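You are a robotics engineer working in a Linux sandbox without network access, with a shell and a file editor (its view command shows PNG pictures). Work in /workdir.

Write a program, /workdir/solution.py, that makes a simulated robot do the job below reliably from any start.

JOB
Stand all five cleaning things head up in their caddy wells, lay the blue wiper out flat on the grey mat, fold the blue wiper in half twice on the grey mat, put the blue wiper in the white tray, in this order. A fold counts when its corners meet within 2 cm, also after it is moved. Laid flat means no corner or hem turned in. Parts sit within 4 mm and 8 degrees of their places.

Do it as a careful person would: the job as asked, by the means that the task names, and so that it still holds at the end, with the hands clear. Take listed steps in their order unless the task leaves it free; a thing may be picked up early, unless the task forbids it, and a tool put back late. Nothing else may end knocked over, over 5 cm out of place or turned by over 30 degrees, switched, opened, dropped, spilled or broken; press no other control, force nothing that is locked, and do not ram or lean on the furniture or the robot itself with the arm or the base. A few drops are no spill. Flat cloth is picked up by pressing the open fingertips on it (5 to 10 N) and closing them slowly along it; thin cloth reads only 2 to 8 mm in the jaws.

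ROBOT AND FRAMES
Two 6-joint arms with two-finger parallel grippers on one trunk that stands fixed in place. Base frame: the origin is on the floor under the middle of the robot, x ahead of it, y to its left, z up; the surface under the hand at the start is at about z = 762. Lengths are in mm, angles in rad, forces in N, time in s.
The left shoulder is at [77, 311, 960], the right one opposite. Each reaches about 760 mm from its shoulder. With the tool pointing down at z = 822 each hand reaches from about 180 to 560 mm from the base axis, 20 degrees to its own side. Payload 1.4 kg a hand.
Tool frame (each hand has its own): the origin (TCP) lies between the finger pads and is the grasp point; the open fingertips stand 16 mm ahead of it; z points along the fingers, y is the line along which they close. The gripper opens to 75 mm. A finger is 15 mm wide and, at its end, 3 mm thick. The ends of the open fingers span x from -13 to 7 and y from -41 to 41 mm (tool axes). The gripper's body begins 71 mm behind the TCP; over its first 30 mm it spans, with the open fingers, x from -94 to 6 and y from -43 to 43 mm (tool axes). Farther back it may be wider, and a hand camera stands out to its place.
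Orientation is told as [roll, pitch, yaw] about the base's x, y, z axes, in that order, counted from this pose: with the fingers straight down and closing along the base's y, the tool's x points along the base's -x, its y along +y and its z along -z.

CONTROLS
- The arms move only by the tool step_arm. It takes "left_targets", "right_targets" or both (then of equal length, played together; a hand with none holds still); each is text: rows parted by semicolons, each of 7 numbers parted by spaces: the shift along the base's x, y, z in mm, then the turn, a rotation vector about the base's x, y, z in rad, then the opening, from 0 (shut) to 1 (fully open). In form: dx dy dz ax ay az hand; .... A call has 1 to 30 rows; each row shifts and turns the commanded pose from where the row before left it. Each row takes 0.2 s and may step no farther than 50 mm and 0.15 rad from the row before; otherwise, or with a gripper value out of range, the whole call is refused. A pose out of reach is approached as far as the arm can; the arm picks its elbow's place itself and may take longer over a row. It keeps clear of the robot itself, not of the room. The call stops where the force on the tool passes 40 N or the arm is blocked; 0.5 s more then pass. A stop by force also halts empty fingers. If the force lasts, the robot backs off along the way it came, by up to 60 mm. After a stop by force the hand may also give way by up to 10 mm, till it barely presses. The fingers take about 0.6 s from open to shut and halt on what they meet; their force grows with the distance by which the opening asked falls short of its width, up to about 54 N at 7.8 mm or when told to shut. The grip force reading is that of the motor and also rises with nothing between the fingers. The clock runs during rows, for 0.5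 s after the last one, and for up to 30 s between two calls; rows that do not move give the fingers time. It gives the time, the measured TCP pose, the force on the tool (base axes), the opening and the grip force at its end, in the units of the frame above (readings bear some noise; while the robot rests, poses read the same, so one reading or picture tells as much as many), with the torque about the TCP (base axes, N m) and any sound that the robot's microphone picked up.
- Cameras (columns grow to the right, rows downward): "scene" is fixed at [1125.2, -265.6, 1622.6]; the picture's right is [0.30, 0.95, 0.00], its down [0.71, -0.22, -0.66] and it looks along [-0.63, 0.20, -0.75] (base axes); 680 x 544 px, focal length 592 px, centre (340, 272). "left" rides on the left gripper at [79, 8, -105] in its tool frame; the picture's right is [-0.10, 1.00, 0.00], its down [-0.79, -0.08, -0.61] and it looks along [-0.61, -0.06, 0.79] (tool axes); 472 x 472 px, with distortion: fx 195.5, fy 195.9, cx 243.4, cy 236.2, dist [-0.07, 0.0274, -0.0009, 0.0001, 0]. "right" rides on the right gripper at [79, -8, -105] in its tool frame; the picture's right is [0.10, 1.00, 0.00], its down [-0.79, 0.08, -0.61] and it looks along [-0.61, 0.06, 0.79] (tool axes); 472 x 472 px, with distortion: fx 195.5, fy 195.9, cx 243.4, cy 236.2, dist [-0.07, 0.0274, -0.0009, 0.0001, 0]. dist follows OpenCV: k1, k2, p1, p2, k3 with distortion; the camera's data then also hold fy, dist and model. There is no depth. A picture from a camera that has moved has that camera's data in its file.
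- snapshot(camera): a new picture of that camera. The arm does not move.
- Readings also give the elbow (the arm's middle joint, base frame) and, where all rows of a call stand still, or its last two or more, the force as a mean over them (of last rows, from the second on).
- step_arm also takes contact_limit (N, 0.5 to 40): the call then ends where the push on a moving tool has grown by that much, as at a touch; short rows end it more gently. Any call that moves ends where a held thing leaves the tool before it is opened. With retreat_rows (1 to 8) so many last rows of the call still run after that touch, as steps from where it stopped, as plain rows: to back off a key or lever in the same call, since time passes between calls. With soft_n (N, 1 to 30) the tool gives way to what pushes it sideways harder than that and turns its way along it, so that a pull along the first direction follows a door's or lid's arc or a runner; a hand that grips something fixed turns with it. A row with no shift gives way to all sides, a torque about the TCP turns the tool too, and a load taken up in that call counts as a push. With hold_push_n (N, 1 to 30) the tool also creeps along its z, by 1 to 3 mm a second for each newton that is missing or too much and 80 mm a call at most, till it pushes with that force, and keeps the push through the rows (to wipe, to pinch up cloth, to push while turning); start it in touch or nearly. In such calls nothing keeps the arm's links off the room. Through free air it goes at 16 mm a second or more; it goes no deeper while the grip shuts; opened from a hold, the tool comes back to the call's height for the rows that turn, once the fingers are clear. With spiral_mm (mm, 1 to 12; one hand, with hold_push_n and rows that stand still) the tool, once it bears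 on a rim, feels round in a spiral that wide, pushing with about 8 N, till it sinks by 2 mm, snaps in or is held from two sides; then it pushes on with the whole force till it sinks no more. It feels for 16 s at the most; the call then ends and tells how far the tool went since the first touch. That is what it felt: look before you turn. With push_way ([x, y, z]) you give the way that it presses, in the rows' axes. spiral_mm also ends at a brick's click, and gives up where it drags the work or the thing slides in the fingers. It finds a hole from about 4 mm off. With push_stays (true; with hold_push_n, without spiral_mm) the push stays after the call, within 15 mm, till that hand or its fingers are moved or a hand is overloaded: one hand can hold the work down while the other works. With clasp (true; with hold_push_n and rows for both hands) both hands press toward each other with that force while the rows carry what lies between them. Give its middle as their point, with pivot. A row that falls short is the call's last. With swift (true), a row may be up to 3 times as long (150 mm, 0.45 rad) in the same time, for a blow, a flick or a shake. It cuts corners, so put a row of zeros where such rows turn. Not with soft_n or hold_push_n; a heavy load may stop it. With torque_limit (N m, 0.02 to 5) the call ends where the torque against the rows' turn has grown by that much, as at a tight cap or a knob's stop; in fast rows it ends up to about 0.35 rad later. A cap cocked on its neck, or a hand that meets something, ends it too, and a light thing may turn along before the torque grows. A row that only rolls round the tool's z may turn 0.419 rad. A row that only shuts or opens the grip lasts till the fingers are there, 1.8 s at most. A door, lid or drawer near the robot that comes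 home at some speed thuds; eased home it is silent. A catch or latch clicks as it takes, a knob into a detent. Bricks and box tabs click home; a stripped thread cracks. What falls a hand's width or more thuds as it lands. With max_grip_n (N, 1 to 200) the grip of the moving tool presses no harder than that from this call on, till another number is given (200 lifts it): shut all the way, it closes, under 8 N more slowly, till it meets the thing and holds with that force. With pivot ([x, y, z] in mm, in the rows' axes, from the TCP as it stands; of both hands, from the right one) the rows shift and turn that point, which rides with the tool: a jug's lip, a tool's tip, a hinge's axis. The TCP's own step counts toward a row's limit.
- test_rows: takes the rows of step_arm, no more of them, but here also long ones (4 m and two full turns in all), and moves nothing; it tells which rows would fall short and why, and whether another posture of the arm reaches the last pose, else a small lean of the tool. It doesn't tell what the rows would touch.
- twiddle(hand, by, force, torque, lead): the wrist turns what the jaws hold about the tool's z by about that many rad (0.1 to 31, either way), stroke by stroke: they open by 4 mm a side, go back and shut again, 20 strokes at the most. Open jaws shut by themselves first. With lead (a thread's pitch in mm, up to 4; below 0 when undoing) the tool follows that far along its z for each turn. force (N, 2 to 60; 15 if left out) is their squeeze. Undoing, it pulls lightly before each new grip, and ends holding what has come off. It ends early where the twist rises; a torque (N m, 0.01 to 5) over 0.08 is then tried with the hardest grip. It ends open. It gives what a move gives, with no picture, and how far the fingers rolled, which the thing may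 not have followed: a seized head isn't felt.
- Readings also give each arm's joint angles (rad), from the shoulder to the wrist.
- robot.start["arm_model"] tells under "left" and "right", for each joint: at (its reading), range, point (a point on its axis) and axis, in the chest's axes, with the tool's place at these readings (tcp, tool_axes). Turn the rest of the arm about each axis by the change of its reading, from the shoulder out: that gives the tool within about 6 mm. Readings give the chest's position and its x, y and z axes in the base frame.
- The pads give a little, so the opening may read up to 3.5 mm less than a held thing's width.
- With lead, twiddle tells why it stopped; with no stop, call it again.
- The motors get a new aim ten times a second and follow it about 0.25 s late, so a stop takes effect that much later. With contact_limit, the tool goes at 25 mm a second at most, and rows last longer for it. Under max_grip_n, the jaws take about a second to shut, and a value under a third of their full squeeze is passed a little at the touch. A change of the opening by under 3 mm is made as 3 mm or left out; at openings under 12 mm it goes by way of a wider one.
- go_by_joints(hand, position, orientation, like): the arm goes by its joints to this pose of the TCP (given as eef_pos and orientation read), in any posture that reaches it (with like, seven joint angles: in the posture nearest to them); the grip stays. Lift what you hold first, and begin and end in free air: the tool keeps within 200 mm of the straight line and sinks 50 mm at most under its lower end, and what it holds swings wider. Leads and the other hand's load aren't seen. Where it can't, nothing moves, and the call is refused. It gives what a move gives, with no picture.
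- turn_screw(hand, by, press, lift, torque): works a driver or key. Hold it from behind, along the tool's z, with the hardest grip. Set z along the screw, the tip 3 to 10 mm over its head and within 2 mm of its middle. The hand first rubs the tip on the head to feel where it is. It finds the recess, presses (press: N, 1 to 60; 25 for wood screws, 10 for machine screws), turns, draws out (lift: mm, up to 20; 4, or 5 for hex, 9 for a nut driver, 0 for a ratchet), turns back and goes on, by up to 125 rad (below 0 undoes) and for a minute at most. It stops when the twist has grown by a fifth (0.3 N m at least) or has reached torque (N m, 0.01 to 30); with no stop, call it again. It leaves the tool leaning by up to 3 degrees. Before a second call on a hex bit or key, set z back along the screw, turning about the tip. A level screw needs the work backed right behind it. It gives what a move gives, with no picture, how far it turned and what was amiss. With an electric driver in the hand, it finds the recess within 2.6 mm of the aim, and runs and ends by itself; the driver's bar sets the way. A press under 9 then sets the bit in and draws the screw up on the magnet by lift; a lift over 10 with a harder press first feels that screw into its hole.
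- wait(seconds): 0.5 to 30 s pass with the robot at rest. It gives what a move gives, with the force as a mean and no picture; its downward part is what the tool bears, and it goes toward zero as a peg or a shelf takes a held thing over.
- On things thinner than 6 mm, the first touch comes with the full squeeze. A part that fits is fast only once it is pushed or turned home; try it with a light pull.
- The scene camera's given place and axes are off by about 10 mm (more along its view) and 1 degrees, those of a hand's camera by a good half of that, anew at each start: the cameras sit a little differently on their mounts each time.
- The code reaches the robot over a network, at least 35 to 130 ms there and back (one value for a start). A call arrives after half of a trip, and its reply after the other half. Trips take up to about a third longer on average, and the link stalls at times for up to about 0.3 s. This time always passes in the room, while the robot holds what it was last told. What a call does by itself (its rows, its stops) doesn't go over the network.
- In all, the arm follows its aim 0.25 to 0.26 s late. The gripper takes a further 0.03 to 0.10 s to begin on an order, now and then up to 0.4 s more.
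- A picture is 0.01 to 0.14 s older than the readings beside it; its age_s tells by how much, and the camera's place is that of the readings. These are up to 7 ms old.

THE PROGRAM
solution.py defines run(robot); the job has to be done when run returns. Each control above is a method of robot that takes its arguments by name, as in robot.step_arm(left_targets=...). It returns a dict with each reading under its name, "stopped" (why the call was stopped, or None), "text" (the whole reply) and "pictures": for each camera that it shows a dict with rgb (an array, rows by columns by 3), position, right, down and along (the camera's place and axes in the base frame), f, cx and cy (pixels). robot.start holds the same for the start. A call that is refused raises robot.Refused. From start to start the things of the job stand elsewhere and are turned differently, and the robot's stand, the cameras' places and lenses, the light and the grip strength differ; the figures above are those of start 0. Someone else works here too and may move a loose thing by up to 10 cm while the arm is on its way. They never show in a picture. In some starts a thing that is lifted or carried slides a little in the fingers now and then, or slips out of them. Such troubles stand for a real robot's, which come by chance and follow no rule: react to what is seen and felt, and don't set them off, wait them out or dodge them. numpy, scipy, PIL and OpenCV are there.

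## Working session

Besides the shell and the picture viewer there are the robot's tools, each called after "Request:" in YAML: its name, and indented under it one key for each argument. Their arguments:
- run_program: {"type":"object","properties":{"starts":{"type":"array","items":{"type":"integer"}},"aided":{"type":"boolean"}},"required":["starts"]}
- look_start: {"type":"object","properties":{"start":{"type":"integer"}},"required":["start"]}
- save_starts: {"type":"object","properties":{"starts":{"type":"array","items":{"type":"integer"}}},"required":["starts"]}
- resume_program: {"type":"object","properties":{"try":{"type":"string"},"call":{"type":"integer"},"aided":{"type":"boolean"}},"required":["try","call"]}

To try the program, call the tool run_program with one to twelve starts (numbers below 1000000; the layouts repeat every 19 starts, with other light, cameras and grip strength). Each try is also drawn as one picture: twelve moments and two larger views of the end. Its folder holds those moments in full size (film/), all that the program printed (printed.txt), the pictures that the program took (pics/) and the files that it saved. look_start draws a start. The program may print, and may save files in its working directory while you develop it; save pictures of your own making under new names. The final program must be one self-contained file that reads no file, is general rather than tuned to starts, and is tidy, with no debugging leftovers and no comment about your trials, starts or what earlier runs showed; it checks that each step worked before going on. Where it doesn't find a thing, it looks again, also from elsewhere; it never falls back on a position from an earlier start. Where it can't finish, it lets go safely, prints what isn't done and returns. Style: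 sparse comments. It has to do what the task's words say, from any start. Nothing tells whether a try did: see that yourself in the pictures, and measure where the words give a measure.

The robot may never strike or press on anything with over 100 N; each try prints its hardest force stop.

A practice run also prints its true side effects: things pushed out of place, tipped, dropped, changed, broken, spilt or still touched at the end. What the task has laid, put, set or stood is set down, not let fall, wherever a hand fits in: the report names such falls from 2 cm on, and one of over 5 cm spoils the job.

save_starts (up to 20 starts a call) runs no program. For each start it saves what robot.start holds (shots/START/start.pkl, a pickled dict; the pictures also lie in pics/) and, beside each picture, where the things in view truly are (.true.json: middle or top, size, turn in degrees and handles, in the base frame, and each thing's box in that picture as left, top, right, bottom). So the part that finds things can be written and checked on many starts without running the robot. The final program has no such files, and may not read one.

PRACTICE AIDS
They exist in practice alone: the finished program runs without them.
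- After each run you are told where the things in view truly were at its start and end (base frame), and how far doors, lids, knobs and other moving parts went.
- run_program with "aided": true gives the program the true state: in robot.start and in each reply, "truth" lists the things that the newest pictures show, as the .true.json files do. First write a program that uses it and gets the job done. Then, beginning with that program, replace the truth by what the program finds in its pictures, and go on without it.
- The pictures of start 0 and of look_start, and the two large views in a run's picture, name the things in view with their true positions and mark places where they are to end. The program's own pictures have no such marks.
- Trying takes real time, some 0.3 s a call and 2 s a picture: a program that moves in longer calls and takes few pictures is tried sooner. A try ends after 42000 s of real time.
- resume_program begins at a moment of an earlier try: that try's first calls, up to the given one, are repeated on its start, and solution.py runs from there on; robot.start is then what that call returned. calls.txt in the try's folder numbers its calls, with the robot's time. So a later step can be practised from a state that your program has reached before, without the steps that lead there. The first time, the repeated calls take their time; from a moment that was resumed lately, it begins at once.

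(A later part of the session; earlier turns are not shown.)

View /workdir/v/sc0.png

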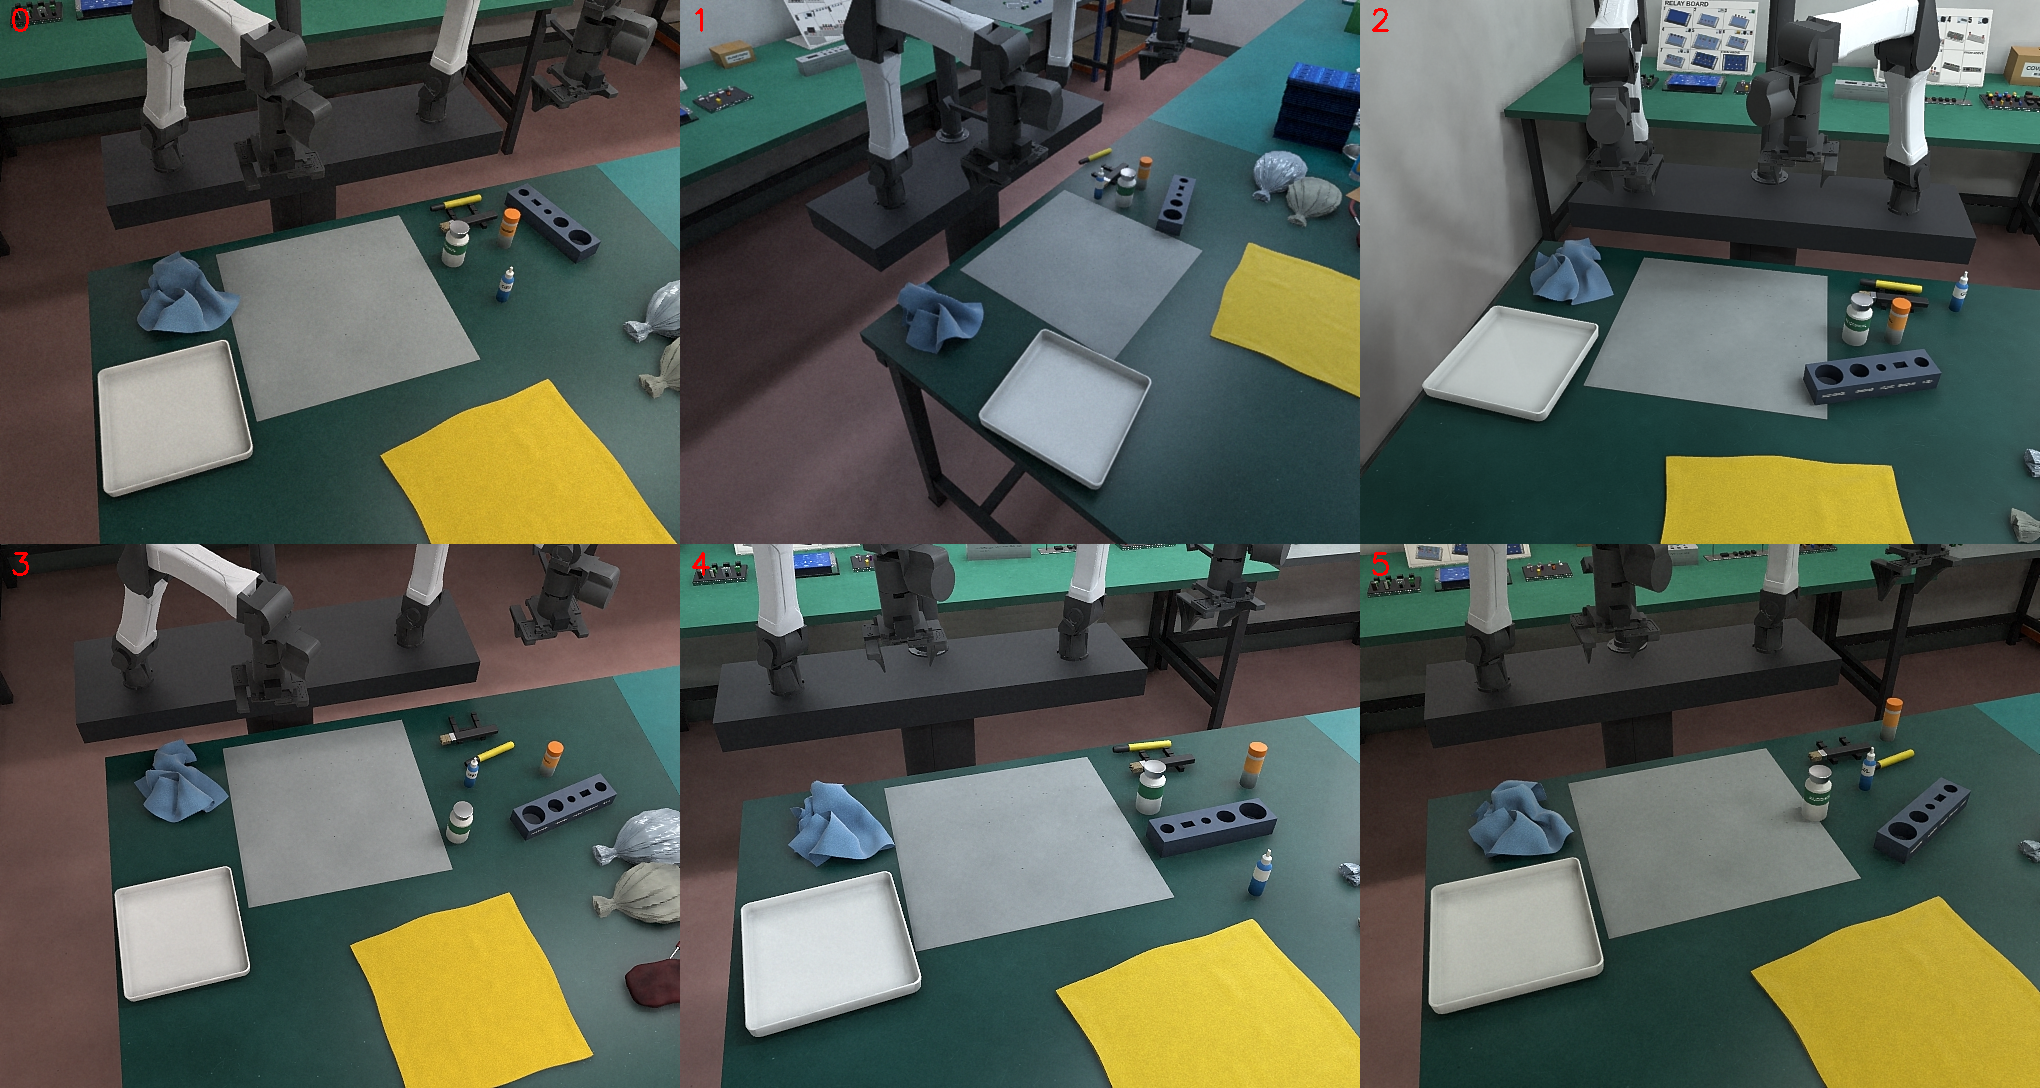

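View /workdir/v/a.png

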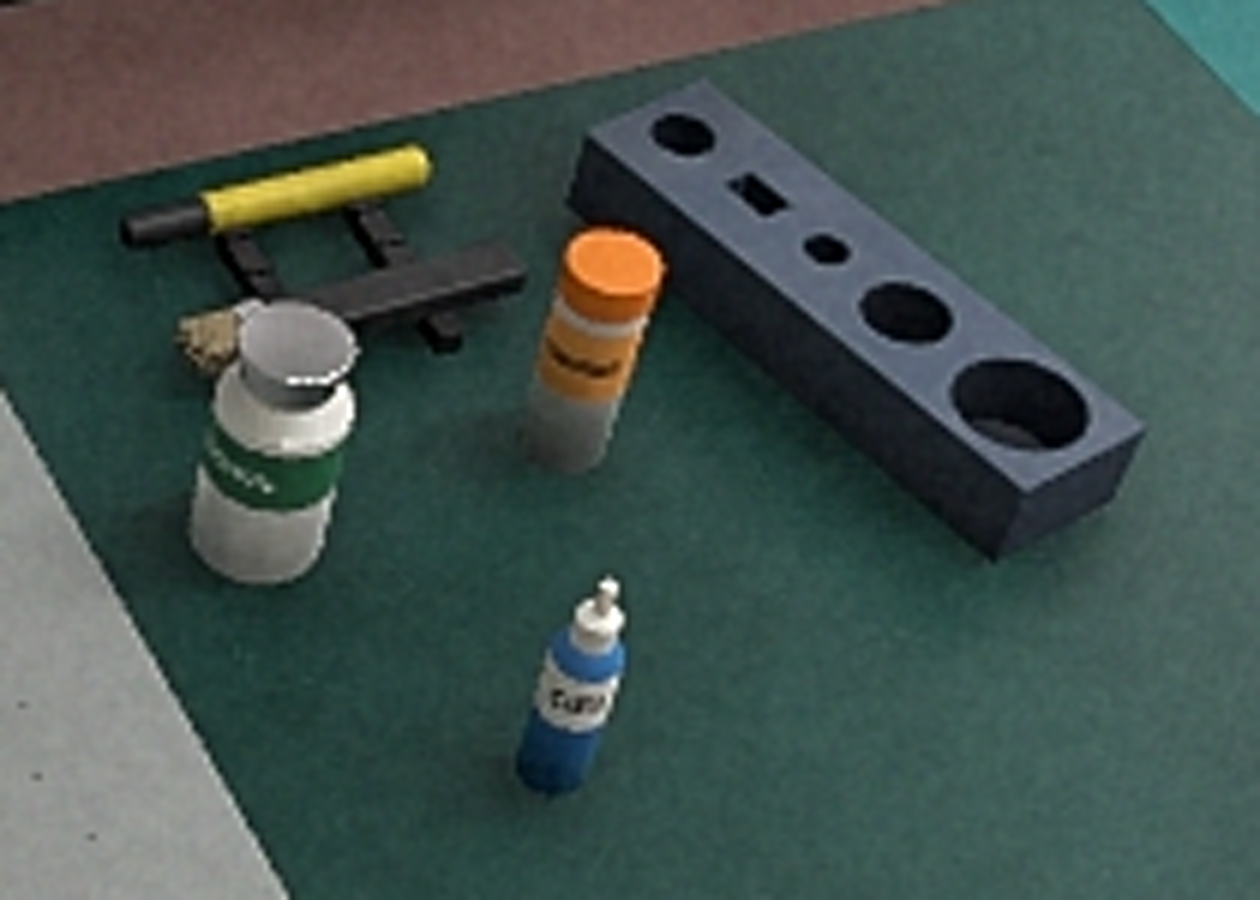

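View /workdir/v/sc1.png

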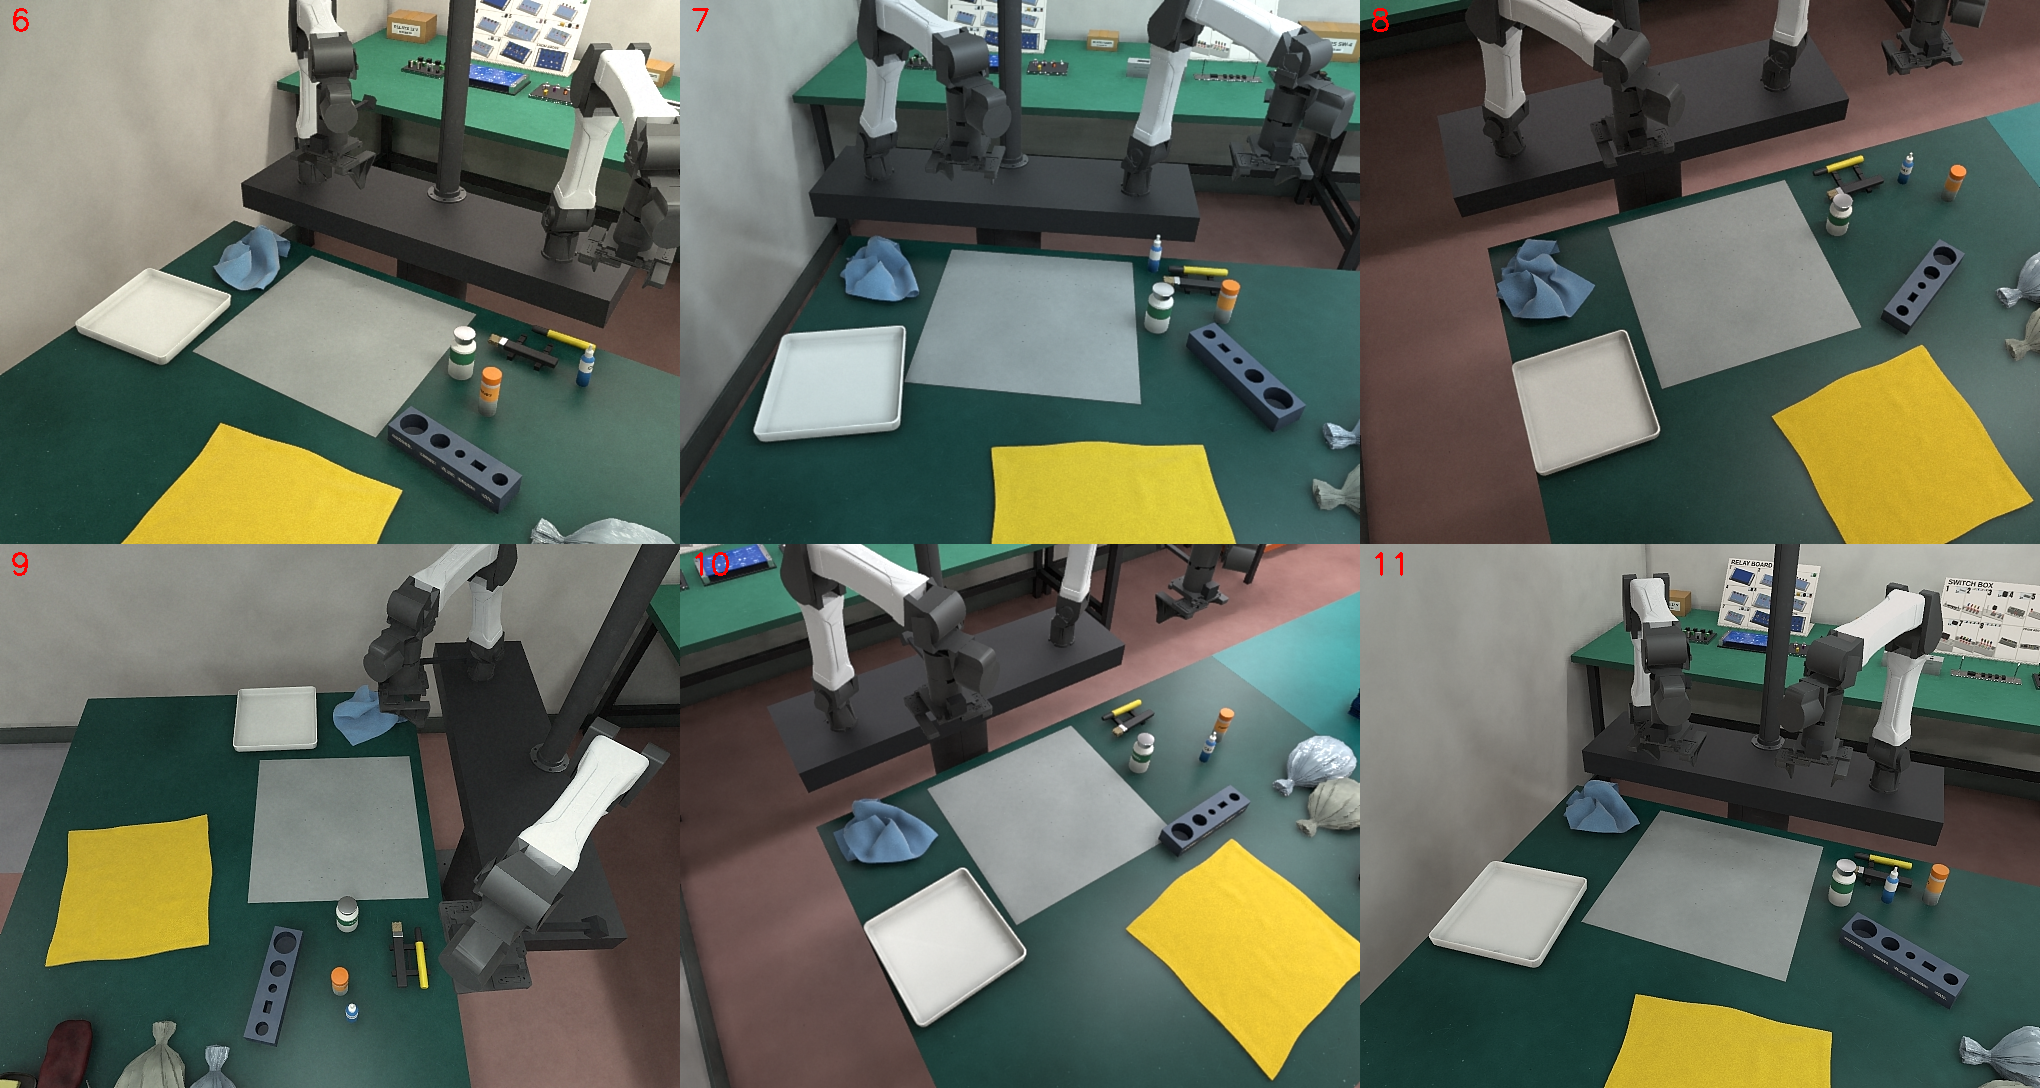

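View /workdir/v/sc2.png

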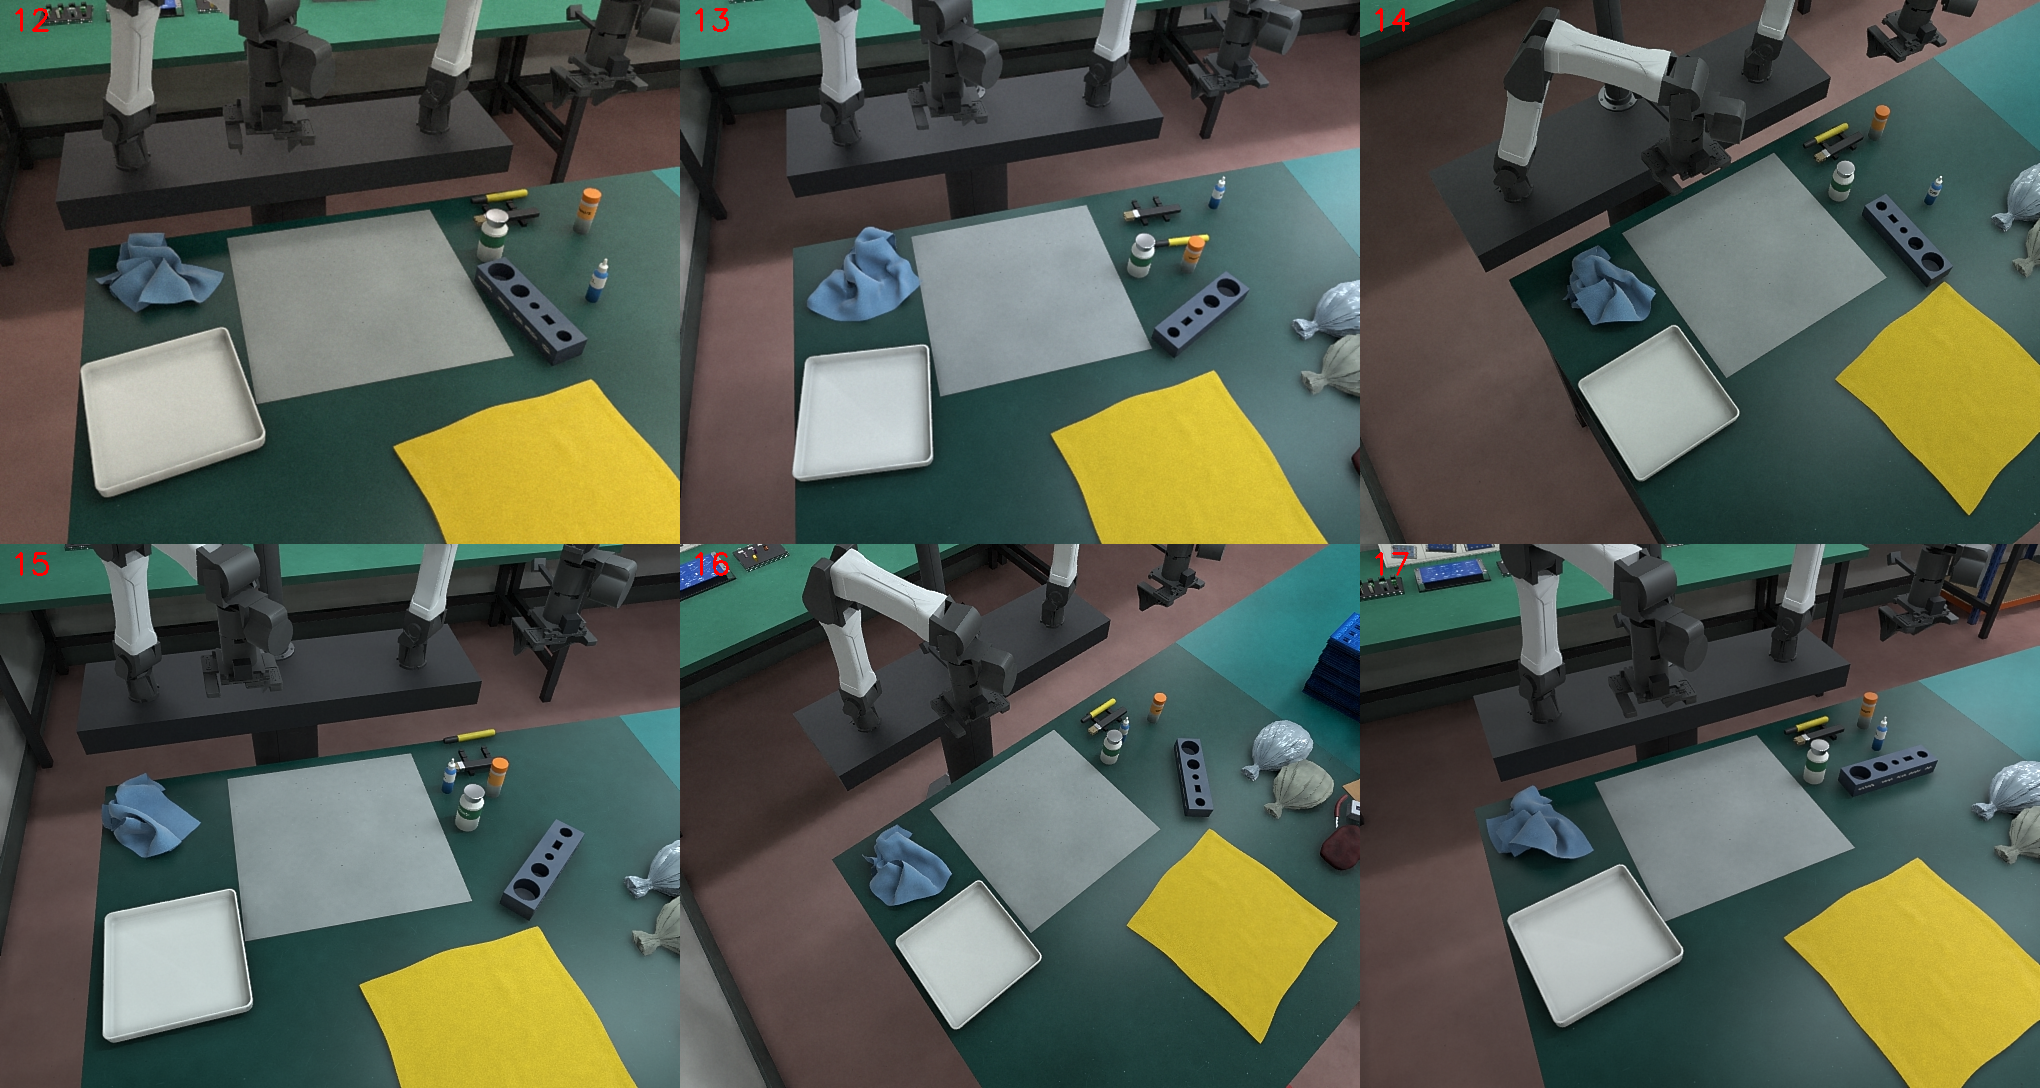

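```bash
cd /workdir; cat > solution.py <<'E'
import time, pickle, os, inspect
import numpy as np
def run(robot):
    print(os.getcwd(), [m for m in dir(robot) if not m.startswith('_')])
    def show(r, tag):
        print('---', tag, time.time()-t0, list(r.keys()), list(r.get('pictures',{}).keys()))
        print(r['text'])
        if 'truth' in r: print(r['truth'])
    t0=time.time()
    show(robot.start,'start')
    r=robot.step_arm(right_targets="10 -45 -20 0 0 0 1;10 -45 -20 0 0 0 1;10 -45 -20 0 0 0 1;10 -45 -20 0 0 0 1;0 -45 -20 0 0 0 1")
    show(r,'step')
    r=robot.snapshot(camera='right'); show(r,'snap')
    r=robot.test_rows(right_targets="400 0 0 0 0 0 1"); show(r,'test')
    r=robot.step_arm(right_targets="0 0 -40 0 0 0 1;0 0 -40 0 0 0 1;0 0 -15 0 0 0 1;0 0 0 0 0 0 0;0 0 0 0 0 0 0")
    show(r,'step')
    r=robot.snapshot(camera='right'); show(r,'snap')
    r=robot.step_arm(right_targets=";".join(["0 0 40 0 0 0 0"]*7)+";"+";".join(["0 40 0 0 0 0 0"]*7))
    show(r,'step')
    r=robot.wait(seconds=3); show(r,'wait')
    for c in ('scene','right','left'):
        r=robot.snapshot(camera=c); show(r,'snap')
E
```

```text
(no output)
```

Request:
run_program:
  starts: [0]
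  aided: true

```text
start 0: the program crashed; ended at 0 s after 1 calls; force stops 0; side effects: none; picture: runs/002_start0/film.png
truly, at the start (base frame, mm): cleaning caddy middle [390.0, 441.0, 778.0], turned -166.0 degrees; alcohol dispenser middle [415.0, 206.0, 806.0], turned 11.0 degrees; swab tube middle [405.0, 326.0, 803.0], turned 45.0 degrees; flux pen middle [266.0, 281.0, 767.0], turned 1.0 degrees; board brush middle [335.0, 279.0, 776.0], turned 3.0 degrees; cleaning gel bottle middle [536.0, 252.0, 804.0], turned 68.0 degrees; blue wiper middle [356.0, -339.0, 783.0], its own corners [[290.0, -286.0, 769.0], [348.0, -405.0, 761.0], [368.0, -409.0, 761.0], [383.0, -223.0, 763.0]], 27% lying open; grey mat top [455.0, -50.0, 762.0], turned -90.0 degrees; wiper tray top [600.0, -375.0, 764.0], turned -90.0 degrees; white tray middle [600.0, -375.0, 772.0], turned -90.0 degrees
truly, at the end (base frame, mm): cleaning caddy middle [390.0, 441.0, 778.0], turned -166.0 degrees; alcohol dispenser middle [415.0, 206.0, 806.0], turned 11.0 degrees; swab tube middle [405.0, 326.0, 803.0], turned 45.0 degrees; flux pen middle [266.0, 281.0, 767.0], turned 1.0 degrees; board brush middle [335.0, 279.0, 776.0], turned 3.0 degrees; cleaning gel bottle middle [536.0, 252.0, 804.0], turned 68.0 degrees; blue wiper middle [356.0, -339.0, 783.0], its own corners [[290.0, -286.0, 769.0], [348.0, -405.0, 761.0], [368.0, -409.0, 761.0], [383.0, -223.0, 763.0]], 27% lying open; grey mat top [455.0, -50.0, 762.0], turned -90.0 degrees; wiper tray top [600.0, -375.0, 764.0], turned -90.0 degrees; white tray middle [600.0, -375.0, 772.0], turned -90.0 degrees
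ontact_force: [0.3, 0.0, -1.1]
right_wrist_torque: [0.0, 0.03, 0.02]
right_finger_gap: 75.1
right_finger_force: 0.1
right_joint angles: [0.555, 0.298, 0.0, 1.436, 1.395, 1.571, 0.552]
right_elbow: [142.9, -249.1, 1212.2]
chest position: [-0.1, 0.3, 960.1]
chest axes: [[1.0, 0.0004, 0.0], [-0.0004, 1.0, 0.0], [0.0, 0.0, 1.0]]
[{'name': 'cleaning caddy', 'centre': [390.0, 441.0, 778.0], 'size': [212.0, 58.0, 36.0], 'yaw': -166.0, 'tilt': 0, 'foot_top_z': [760.0, 796.0]}, {'name': 'alcohol dispenser', 'centre': [415.0, 206.0, 806.0], 'size': [44.0, 44.0, 92.0], 'yaw': 11.0, 'tilt': 0, 'foot_top_z': [760.0, 852.0]}, {'name': 'swab tube', 'centre': [405.0, 326.0, 803.0], 'size': [31.0, 31.0, 86.0], 'yaw': 45.0, 'tilt': 0, 'foot_top_z': [760.0, 846.0]}, {'name': 'flux pen', 'centre': [266.0, 281.0, 767.0], 'size': [15.0, 15.0, 120.0], 'yaw': 1.0, 'tilt': 90, 'foot_top_z': [759.0, 776.0]}, {'name': 'board brush', 'centre': [335.0, 279.0, 776.0], 'size': [20.0, 12.0, 129.0], 'yaw': 3.0, 'tilt': 90, 'foot_top_z': [770.0, 782.0]}, {'name': 'cleaning gel bottle', 'centre': [536.0, 252.0, 804.0], 'size': [22.0, 22.0, 88.0], 'yaw': 68.0, 'tilt': 0, 'foot_top_z': [760.0, 848.0]}, {'name': 'blue wiper', 'centre': [356.0, -339.0, 783.0], 'corners': [[260.0, -319.0, 793.0], [380.0, -414.0, 766.0], [443.0, -372.0, 790.0], [383.0, -223.0, 763.0]], 'top_z': 828.0, 'own_corners': [[290.0, -286.0, 769.0], [348.0, -405.0, 761.0], [368.0, -409.0, 761.0], [383.0, -223.0, 763.0]], 'lies_open': 0.27}, {'name': 'grey mat', 'top': [455.0, -50.0, 762.0], 'size': [396.0, 386.0], 'yaw': -90.0}, {'name': 'wiper tray', 'top': [600.0, -375.0, 764.0], 'size': [210.0, 210.0], 'yaw': -90.0}, {'name': 'white tray', 'centre': [600.0, -375.0, 772.0], 'size': [220.0, 220.0, 25.0], 'yaw': -90.0, 'tilt': 0, 'foot_top_z':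 [760.0, 785.0]}]
Traceback (most recent call last):
  File "solution.py", line 11, in run
    r=robot.step_arm(right_targets="10 -45 -20 0 0 0 1;10 -45 -20 0 0 0 1;10 -45 -20 0 0 0 1;10 -45 -20 0 0 0 1;0 -45 -20 0 0 0 1")
Refused: row 1 steps farther than a row can; nothing moved
```

```bash
cd /workdir; sed -i 's/-45 -20/-44 -20/g' solution.py
```

```text
(no output)
```

Request:
run_program:
  starts: [0]
  aided: true

```text
start 0: the program ran to its end; ended at 10 s after 10 calls; force stops 0; side effects: esd wiper is still touched; picture: runs/003_start0/film.png
truly, at the start (base frame, mm): cleaning caddy middle [390.0, 441.0, 778.0], turned -166.0 degrees; alcohol dispenser middle [415.0, 206.0, 806.0], turned 11.0 degrees; swab tube middle [405.0, 326.0, 803.0], turned 45.0 degrees; flux pen middle [266.0, 281.0, 767.0], turned 1.0 degrees; board brush middle [335.0, 279.0, 776.0], turned 3.0 degrees; cleaning gel bottle middle [536.0, 252.0, 804.0], turned 68.0 degrees; blue wiper middle [356.0, -339.0, 783.0], its own corners [[290.0, -286.0, 769.0], [348.0, -405.0, 761.0], [368.0, -409.0, 761.0], [383.0, -223.0, 763.0]], 27% lying open; grey mat top [455.0, -50.0, 762.0], turned -90.0 degrees; wiper tray top [600.0, -375.0, 764.0], turned -90.0 degrees; white tray middle [600.0, -375.0, 772.0], turned -90.0 degrees
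truly, at the end (base frame, mm): cleaning caddy middle [390.0, 441.0, 778.0], turned -166.0 degrees; alcohol dispenser middle [415.0, 206.0, 806.0], turned 11.0 degrees; swab tube middle [405.0, 326.0, 803.0], turned 45.0 degrees; flux pen middle [266.0, 281.0, 767.0], turned 1.0 degrees; board brush middle [335.0, 279.0, 776.0], turned 3.0 degrees; cleaning gel bottle middle [536.0, 252.0, 804.0], turned 68.0 degrees; blue wiper middle [351.0, -333.0, 926.0], its own corners [[333.0, -394.0, 919.0], [323.0, -343.0, 834.0], [392.0, -372.0, 770.0], [340.0, -272.0, 880.0]], 13% lying open; grey mat top [455.0, -50.0, 762.0], turned -90.0 degrees; wiper tray top [600.0, -375.0, 764.0], turned -90.0 degrees; white tray middle [600.0, -375.0, 772.0], turned -90.0 degrees
'centre': [335.0, 279.0, 776.0], 'size': [20.0, 12.0, 129.0], 'yaw': 3.0, 'tilt': 90, 'foot_top_z': [770.0, 782.0]}, {'name': 'cleaning gel bottle', 'centre': [536.0, 252.0, 804.0], 'size': [22.0, 22.0, 88.0], 'yaw': 68.0, 'tilt': 0, 'foot_top_z': [760.0, 848.0]}, {'name': 'blue wiper', 'centre': [351.0, -333.0, 926.0], 'corners': [[287.0, -307.0, 968.0], [323.0, -394.0, 947.0], [406.0, -355.0, 789.0], [369.0, -276.0, 857.0]], 'top_z': 1039.0, 'own_corners': [[333.0, -394.0, 919.0], [323.0, -344.0, 834.0], [392.0, -372.0, 771.0], [340.0, -272.0, 880.0]], 'lies_open': 0.13}, {'name': 'grey mat', 'top': [455.0, -50.0, 762.0], 'size': [396.0, 386.0], 'yaw': -90.0}, {'name': 'wiper tray', 'top': [600.0, -375.0, 764.0], 'size': [210.0, 210.0], 'yaw': -90.0}, {'name': 'white tray', 'centre': [600.0, -375.0, 772.0], 'size': [220.0, 220.0, 25.0], 'yaw': -90.0, 'tilt': 0, 'foot_top_z': [760.0, 785.0]}]
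--- snap 26.307774305343628 ['stopped', 'text', 'taken', 'truth', 'pictures'] ['left']
taken
[{'name': 'cleaning caddy', 'centre': [390.0, 441.0, 778.0], 'size': [212.0, 58.0, 36.0], 'yaw': -166.0, 'tilt': 0, 'foot_top_z': [760.0, 796.0]}, {'name': 'alcohol dispenser', 'centre': [415.0, 206.0, 806.0], 'size': [44.0, 44.0, 92.0], 'yaw': 11.0, 'tilt': 0, 'foot_top_z': [760.0, 852.0]}, {'name': 'swab tube', 'centre': [405.0, 326.0, 803.0], 'size': [31.0, 31.0, 86.0], 'yaw': 45.0, 'tilt': 0, 'foot_top_z': [760.0, 846.0]}, {'name': 'flux pen', 'centre': [266.0, 281.0, 767.0], 'size': [15.0, 15.0, 120.0], 'yaw': 1.0, 'tilt': 90, 'foot_top_z': [759.0, 776.0]}, {'name': 'board brush', 'centre': [335.0, 279.0, 776.0], 'size': [20.0, 12.0, 129.0], 'yaw': 3.0, 'tilt': 90, 'foot_top_z': [770.0, 782.0]}, {'name': 'cleaning gel bottle', 'centre': [536.0, 252.0, 804.0], 'size': [22.0, 22.0, 88.0], 'yaw': 68.0, 'tilt': 0, 'foot_top_z': [760.0, 848.0]}, {'name': 'blue wiper', 'centre': [351.0, -333.0, 926.0], 'corners': [[287.0, -307.0, 968.0], [323.0, -394.0, 947.0], [407.0, -355.0, 789.0], [368.0, -276.0, 857.0]], 'top_z': 1039.0, 'own_corners': [[333.0, -394.0, 919.0], [323.0, -344.0, 834.0], [392.0, -372.0, 770.0], [340.0, -272.0, 880.0]], 'lies_open': 0.13}, {'name': 'grey mat', 'top': [455.0, -50.0, 762.0], 'size': [396.0, 386.0], 'yaw': -90.0}, {'name': 'wiper tray', 'top': [600.0, -375.0, 764.0], 'size': [210.0, 210.0], 'yaw': -90.0}, {'name': 'white tray', 'centre': [600.0, -375.0, 772.0], 'size': [220.0, 220.0, 25.0], 'yaw': -90.0, 'tilt': 0, 'foot_top_z': [760.0, 785.0]}]
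```

```bash
cd /workdir; ls -R runs/003*; cat runs/003*/calls.txt; cut -c1-420 runs/003*/printed.txt | grep -v '^left\|^chest'
```

```text
runs/003_start0:
calls.txt
film
film.png
pics
printed.txt
solution.py

runs/003_start0/film:
00_0s.png
01_0s.png
02_6s.png
03_6s.png
04_6s.png
05_6s.png
06_10s.png
07_10s.png
08_10s.png
09_10s.png
10_10s.png
11_10s.png

runs/003_start0/pics:
000_left.json
000_left.png
000_right.json
000_right.png
000_scene.json
000_scene.png
002_right.json
002_right.png
005_right.json
005_right.png
009_scene.json
009_scene.png
010_right.json
010_right.png
011_left.json
011_left.png
1 1.6 s step_arm
2 1.7 s snapshot
3 1.8 s test_rows
4 4.6 s step_arm
5 4.7 s snapshot
6 6.5 s step_arm
7 10.1 s wait
8 10.2 s snapshot
9 10.3 s snapshot
10 10.4 s snapshot
/workdir/runs/003_start0 ['Refused', 'start']
--- start 1.430511474609375e-06 ['stopped', 'text', 't', 'left_eef_pos', 'left_orientation', 'left_contact_force', 'left_wrist_torque', 'left_finger_gap', 'left_finger_force', 'left_joint angles', 'left_elbow', 'right_eef_pos', 'right_orientation', 'right_contact_force', 'right_wrist_torque', 'right_finger_gap', 'right_finger_force', 'right_joint angles', 'right_elbow', 'chest position', 'chest axes', 'truth', 'pictu
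t: 0.0
right_eef_pos: [315.3, -114.7, 991.0]
right_orientation: [0.007, -0.01, 0.004]
right_contact_force: [0.3, 0.0, -1.1]
right_wrist_torque: [0.0, 0.03, 0.02]
right_finger_gap: 75.1
right_finger_force: 0.1
right_joint angles: [0.555, 0.298, 0.0, 1.436, 1.395, 1.571, 0.552]
right_elbow: [142.9, -249.1, 1212.2]
[{'name': 'cleaning caddy', 'centre': [390.0, 441.0, 778.0], 'size': [212.0, 58.0, 36.0], 'yaw': -166.0, 'tilt': 0, 'foot_top_z': [760.0, 796.0]}, {'name': 'alcohol dispenser', 'centre': [415.0, 206.0, 806.0], 'size': [44.0, 44.0, 92.0], 'yaw': 11.0, 'tilt': 0, 'foot_top_z': [760.0, 852.0]}, {'name': 'swab tube', 'centre': [405.0, 326.0, 803.0], 'size': [31.0, 31.0, 86.0], 'yaw': 45.0, 'tilt': 0, 'foot_top_z': [760.0
--- step 0.9779045581817627 ['stopped', 'text', 't', 'left_eef_pos', 'left_orientation', 'left_contact_force', 'left_wrist_torque', 'left_finger_gap', 'left_finger_force', 'left_joint angles', 'left_elbow', 'right_eef_pos', 'right_orientation', 'right_contact_force', 'right_wrist_torque', 'right_finger_gap', 'right_finger_force', 'right_joint angles', 'right_elbow', "right joints allow a turn about the tool's z of", 
t: 1.6
right_eef_pos: [357.1, -336.1, 893.4]
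right_orientation: [-0.002, -0.016, 0.002]
right_contact_force: [-1.4, 0.7, 0.8]
right_wrist_torque: [-0.06, 0.03, -0.01]
right_finger_gap: 75.1
right_finger_force: 0.0
right_joint angles: [-0.105, 0.304, 0.0, 1.82, 1.002, 1.571, -0.106]
right_elbow: [158.0, -310.0, 1212.0]
right joints allow a turn about the tool's z of: [2.269, -1.92]
[{'name': 'cleaning caddy', 'centre': [390.0, 441.0, 778.0], 'size': [212.0, 58.0, 36.0], 'yaw': -166.0, 'tilt': 0, 'foot_top_z': [760.0, 796.0]}, {'name': 'alcohol dispenser', 'centre': [415.0, 206.0, 806.0], 'size': [44.0, 44.0, 92.0], 'yaw': 11.0, 'tilt': 0, 'foot_top_z': [760.0, 852.0]}, {'name': 'swab tube', 'centre': [405.0, 326.0, 803.0], 'size': [31.0, 31.0, 86.0], 'yaw': 45.0, 'tilt': 0, 'foot_top_z': [760.0
--- snap 1.5290756225585938 ['stopped', 'text', 'taken', 'truth', 'pictures'] ['right']
taken
[{'name': 'cleaning caddy', 'centre': [390.0, 441.0, 778.0], 'size': [212.0, 58.0, 36.0], 'yaw': -166.0, 'tilt': 0, 'foot_top_z': [760.0, 796.0]}, {'name': 'alcohol dispenser', 'centre': [415.0, 206.0, 806.0], 'size': [44.0, 44.0, 92.0], 'yaw': 11.0, 'tilt': 0, 'foot_top_z': [760.0, 852.0]}, {'name': 'swab tube', 'centre': [405.0, 326.0, 803.0], 'size': [31.0, 31.0, 86.0], 'yaw': 45.0, 'tilt': 0, 'foot_top_z': [760.0
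--- test 1.6674039363861084 ['stopped', 'text', 'right hand would fall short', 'truth', 'pictures'] []
right hand would fall short: row 1 (row 1: joint 4 at its end (1 is at the shoulder); short by 235.0 mm and 0.0 rad; no clear posture reaches the last pose from here)
[{'name': 'cleaning caddy', 'centre': [390.0, 441.0, 778.0], 'size': [212.0, 58.0, 36.0], 'yaw': -166.0, 'tilt': 0, 'foot_top_z': [760.0, 796.0]}, {'name': 'alcohol dispenser', 'centre': [415.0, 206.0, 806.0], 'size': [44.0, 44.0, 92.0], 'yaw': 11.0, 'tilt': 0, 'foot_top_z': [760.0, 852.0]}, {'name': 'swab tube', 'centre': [405.0, 326.0, 803.0], 'size': [31.0, 31.0, 86.0], 'yaw': 45.0, 'tilt': 0, 'foot_top_z': [760.0
--- step 8.86845350265503 ['stopped', 'text', 't', 'left_eef_pos', 'left_orientation', 'left_contact_force', 'left_mean force', 'left_wrist_torque', 'left_finger_gap', 'left_finger_force', 'left_joint angles', 'left_elbow', 'right_eef_pos', 'right_orientation', 'right_contact_force', 'right_mean force', 'right_wrist_torque', 'right_finger_gap', 'right_finger_force', 'right_joint angles', 'right_elbow', "right joints 
t: 4.6
right_eef_pos: [355.1, -334.8, 796.4]
right_orientation: [0.004, -0.014, 0.002]
right_contact_force: [0.4, -0.2, 0.3]
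right_mean force: [-0.22, -0.06, 0.26]
right_wrist_torque: [0.03, 0.01, 0.02]
right_finger_gap: 1.9
right_finger_force: 53.9
right_joint angles: [-0.105, 0.475, 0.0, 2.011, 0.644, 1.566, -0.106]
right_elbow: [199.9, -314.9, 1195.1]
right joints allow a turn about the tool's z of: [2.269, -1.92]
[{'name': 'cleaning caddy', 'centre': [390.0, 441.0, 778.0], 'size': [212.0, 58.0, 36.0], 'yaw': -166.0, 'tilt': 0, 'foot_top_z': [760.0, 796.0]}, {'name': 'alcohol dispenser', 'centre': [415.0, 206.0, 806.0], 'size': [44.0, 44.0, 92.0], 'yaw': 11.0, 'tilt': 0, 'foot_top_z': [760.0, 852.0]}, {'name': 'swab tube', 'centre': [405.0, 326.0, 803.0], 'size': [31.0, 31.0, 86.0], 'yaw': 45.0, 'tilt': 0, 'foot_top_z': [760.0
--- snap 9.5664701461792 ['stopped', 'text', 'taken', 'truth', 'pictures'] ['right']
taken
[{'name': 'cleaning caddy', 'centre': [390.0, 441.0, 778.0], 'size': [212.0, 58.0, 36.0], 'yaw': -166.0, 'tilt': 0, 'foot_top_z': [760.0, 796.0]}, {'name': 'alcohol dispenser', 'centre': [415.0, 206.0, 806.0], 'size': [44.0, 44.0, 92.0], 'yaw': 11.0, 'tilt': 0, 'foot_top_z': [760.0, 852.0]}, {'name': 'swab tube', 'centre': [405.0, 326.0, 803.0], 'size': [31.0, 31.0, 86.0], 'yaw': 45.0, 'tilt': 0, 'foot_top_z': [760.0
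--- step 15.32496690750122 ['stopped', 'text', 't', 'left_eef_pos', 'left_orientation', 'left_contact_force', 'left_wrist_torque', 'left_finger_gap', 'left_finger_force', 'left_joint angles', 'left_elbow', 'right_eef_pos', 'right_orientation', 'right_contact_force', 'right_wrist_torque', 'right_finger_gap', 'right_finger_force', 'right_joint angles', 'right_elbow', 'right hand out of reach, approached as far as the a
t: 6.5
right_eef_pos: [366.9, -336.2, 1025.0]
right_orientation: [-0.002, -0.065, 0.0]
right_contact_force: [-0.9, 0.9, -2.6]
right_wrist_torque: [-0.02, -0.16, 0.0]
right_finger_gap: 1.9
right_finger_force: 53.7
right_joint angles: [-0.106, 0.272, 0.0, 1.326, 1.48, 1.566, -0.106]
right_elbow: [150.0, -309.9, 1214.1]
right hand out of reach, approached as far as the arm can: row 6 (row 6: joint 4 at its end (1 is at the shoulder); short by 7.0 mm and 0.0 rad)
right joints allow a turn about the tool's z of: [2.269, -1.92]
[{'name': 'cleaning caddy', 'centre': [390.0, 441.0, 778.0], 'size': [212.0, 58.0, 36.0], 'yaw': -166.0, 'tilt': 0, 'foot_top_z': [760.0, 796.0]}, {'name': 'alcohol dispenser', 'centre': [415.0, 206.0, 806.0], 'size': [44.0, 44.0, 92.0], 'yaw': 11.0, 'tilt': 0, 'foot_top_z': [760.0, 852.0]}, {'name': 'swab tube', 'centre': [405.0, 326.0, 803.0], 'size': [31.0, 31.0, 86.0], 'yaw': 45.0, 'tilt': 0, 'foot_top_z': [760.0
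--- wait 23.90034770965576 ['stopped', 'text', 't', 'left_eef_pos', 'left_orientation', 'left_contact_force', 'left_mean force', 'left_wrist_torque', 'left_finger_gap', 'left_finger_force', 'left_joint angles', 'left_elbow', 'right_eef_pos', 'right_orientation', 'right_contact_force', 'right_mean force', 'right_wrist_torque', 'right_finger_gap', 'right_finger_force', 'right_joint angles', 'right_elbow', 'chest positi
t: 10.1
right_eef_pos: [367.2, -336.0, 1025.2]
right_orientation: [-0.002, -0.065, 0.002]
right_contact_force: [-0.7, 0.3, -1.6]
right_mean force: [-1.06, 0.25, -1.24]
right_wrist_torque: [-0.02, -0.13, 0.0]
right_finger_gap: 1.9
right_finger_force: 54.1
right_joint angles: [-0.105, 0.272, 0.0, 1.326, 1.48, 1.566, -0.106]
right_elbow: [149.9, -309.2, 1214.0]
[{'name': 'cleaning caddy', 'centre': [390.0, 441.0, 778.0], 'size': [212.0, 58.0, 36.0], 'yaw': -166.0, 'tilt': 0, 'foot_top_z': [760.0, 796.0]}, {'name': 'alcohol dispenser', 'centre': [415.0, 206.0, 806.0], 'size': [44.0, 44.0, 92.0], 'yaw': 11.0, 'tilt': 0, 'foot_top_z': [760.0, 852.0]}, {'name': 'swab tube', 'centre': [405.0, 326.0, 803.0], 'size': [31.0, 31.0, 86.0], 'yaw': 45.0, 'tilt': 0, 'foot_top_z': [760.0
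--- snap 24.717224836349487 ['stopped', 'text', 'taken', 'truth', 'pictures'] ['scene']
taken
[{'name': 'cleaning caddy', 'centre': [390.0, 441.0, 778.0], 'size': [212.0, 58.0, 36.0], 'yaw': -166.0, 'tilt': 0, 'foot_top_z': [760.0, 796.0]}, {'name': 'alcohol dispenser', 'centre': [415.0, 206.0, 806.0], 'size': [44.0, 44.0, 92.0], 'yaw': 11.0, 'tilt': 0, 'foot_top_z': [760.0, 852.0]}, {'name': 'swab tube', 'centre': [405.0, 326.0, 803.0], 'size': [31.0, 31.0, 86.0], 'yaw': 45.0, 'tilt': 0, 'foot_top_z': [760.0
--- snap 25.481144666671753 ['stopped', 'text', 'taken', 'truth', 'pictures'] ['right']
taken
[{'name': 'cleaning caddy', 'centre': [390.0, 441.0, 778.0], 'size': [212.0, 58.0, 36.0], 'yaw': -166.0, 'tilt': 0, 'foot_top_z': [760.0, 796.0]}, {'name': 'alcohol dispenser', 'centre': [415.0, 206.0, 806.0], 'size': [44.0, 44.0, 92.0], 'yaw': 11.0, 'tilt': 0, 'foot_top_z': [760.0, 852.0]}, {'name': 'swab tube', 'centre': [405.0, 326.0, 803.0], 'size': [31.0, 31.0, 86.0], 'yaw': 45.0, 'tilt': 0, 'foot_top_z': [760.0
--- snap 26.307774305343628 ['stopped', 'text', 'taken', 'truth', 'pictures'] ['left']
taken
[{'name': 'cleaning caddy', 'centre': [390.0, 441.0, 778.0], 'size': [212.0, 58.0, 36.0], 'yaw': -166.0, 'tilt': 0, 'foot_top_z': [760.0, 796.0]}, {'name': 'alcohol dispenser', 'centre': [415.0, 206.0, 806.0], 'size': [44.0, 44.0, 92.0], 'yaw': 11.0, 'tilt': 0, 'foot_top_z': [760.0, 852.0]}, {'name': 'swab tube', 'centre': [405.0, 326.0, 803.0], 'size': [31.0, 31.0, 86.0], 'yaw': 45.0, 'tilt': 0, 'foot_top_z': [760.0
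```

```bash
cd /workdir; cat > mont.py <<'E'
import sys,numpy as np,cv2
# mont.py out.png ncols scale files...
out,nc,sc=sys.argv[1],int(sys.argv[2]),float(sys.argv[3])
ims=[]
for f in sys.argv[4:]:
    im=cv2.imread(f); im=cv2.resize(im,None,fx=sc,fy=sc,interpolation=cv2.INTER_CUBIC if sc>1 else cv2.INTER_AREA)
    cv2.putText(im,f.split('/')[-1][:-4],(4,14),0,0.5,(0,255,255),1); ims.append(im)
H=max(i.shape[0] for i in ims);W=max(i.shape[1] for i in ims)
nr=(len(ims)+nc-1)//nc
M=np.zeros((nr*H,nc*W,3),np.uint8)
for k,im in enumerate(ims): M[k//nc*H:k//nc*H+im.shape[0],k%nc*W:k%nc*W+im.shape[1]]=im
cv2.imwrite(out,M)
E
P=runs/003_start0/pics; python3 mont.py v/a.png 2 1.5 $P/002_right.png $P/005_right.png $P/009_scene.png $P/010_right.png
```

```text
(no output)
```

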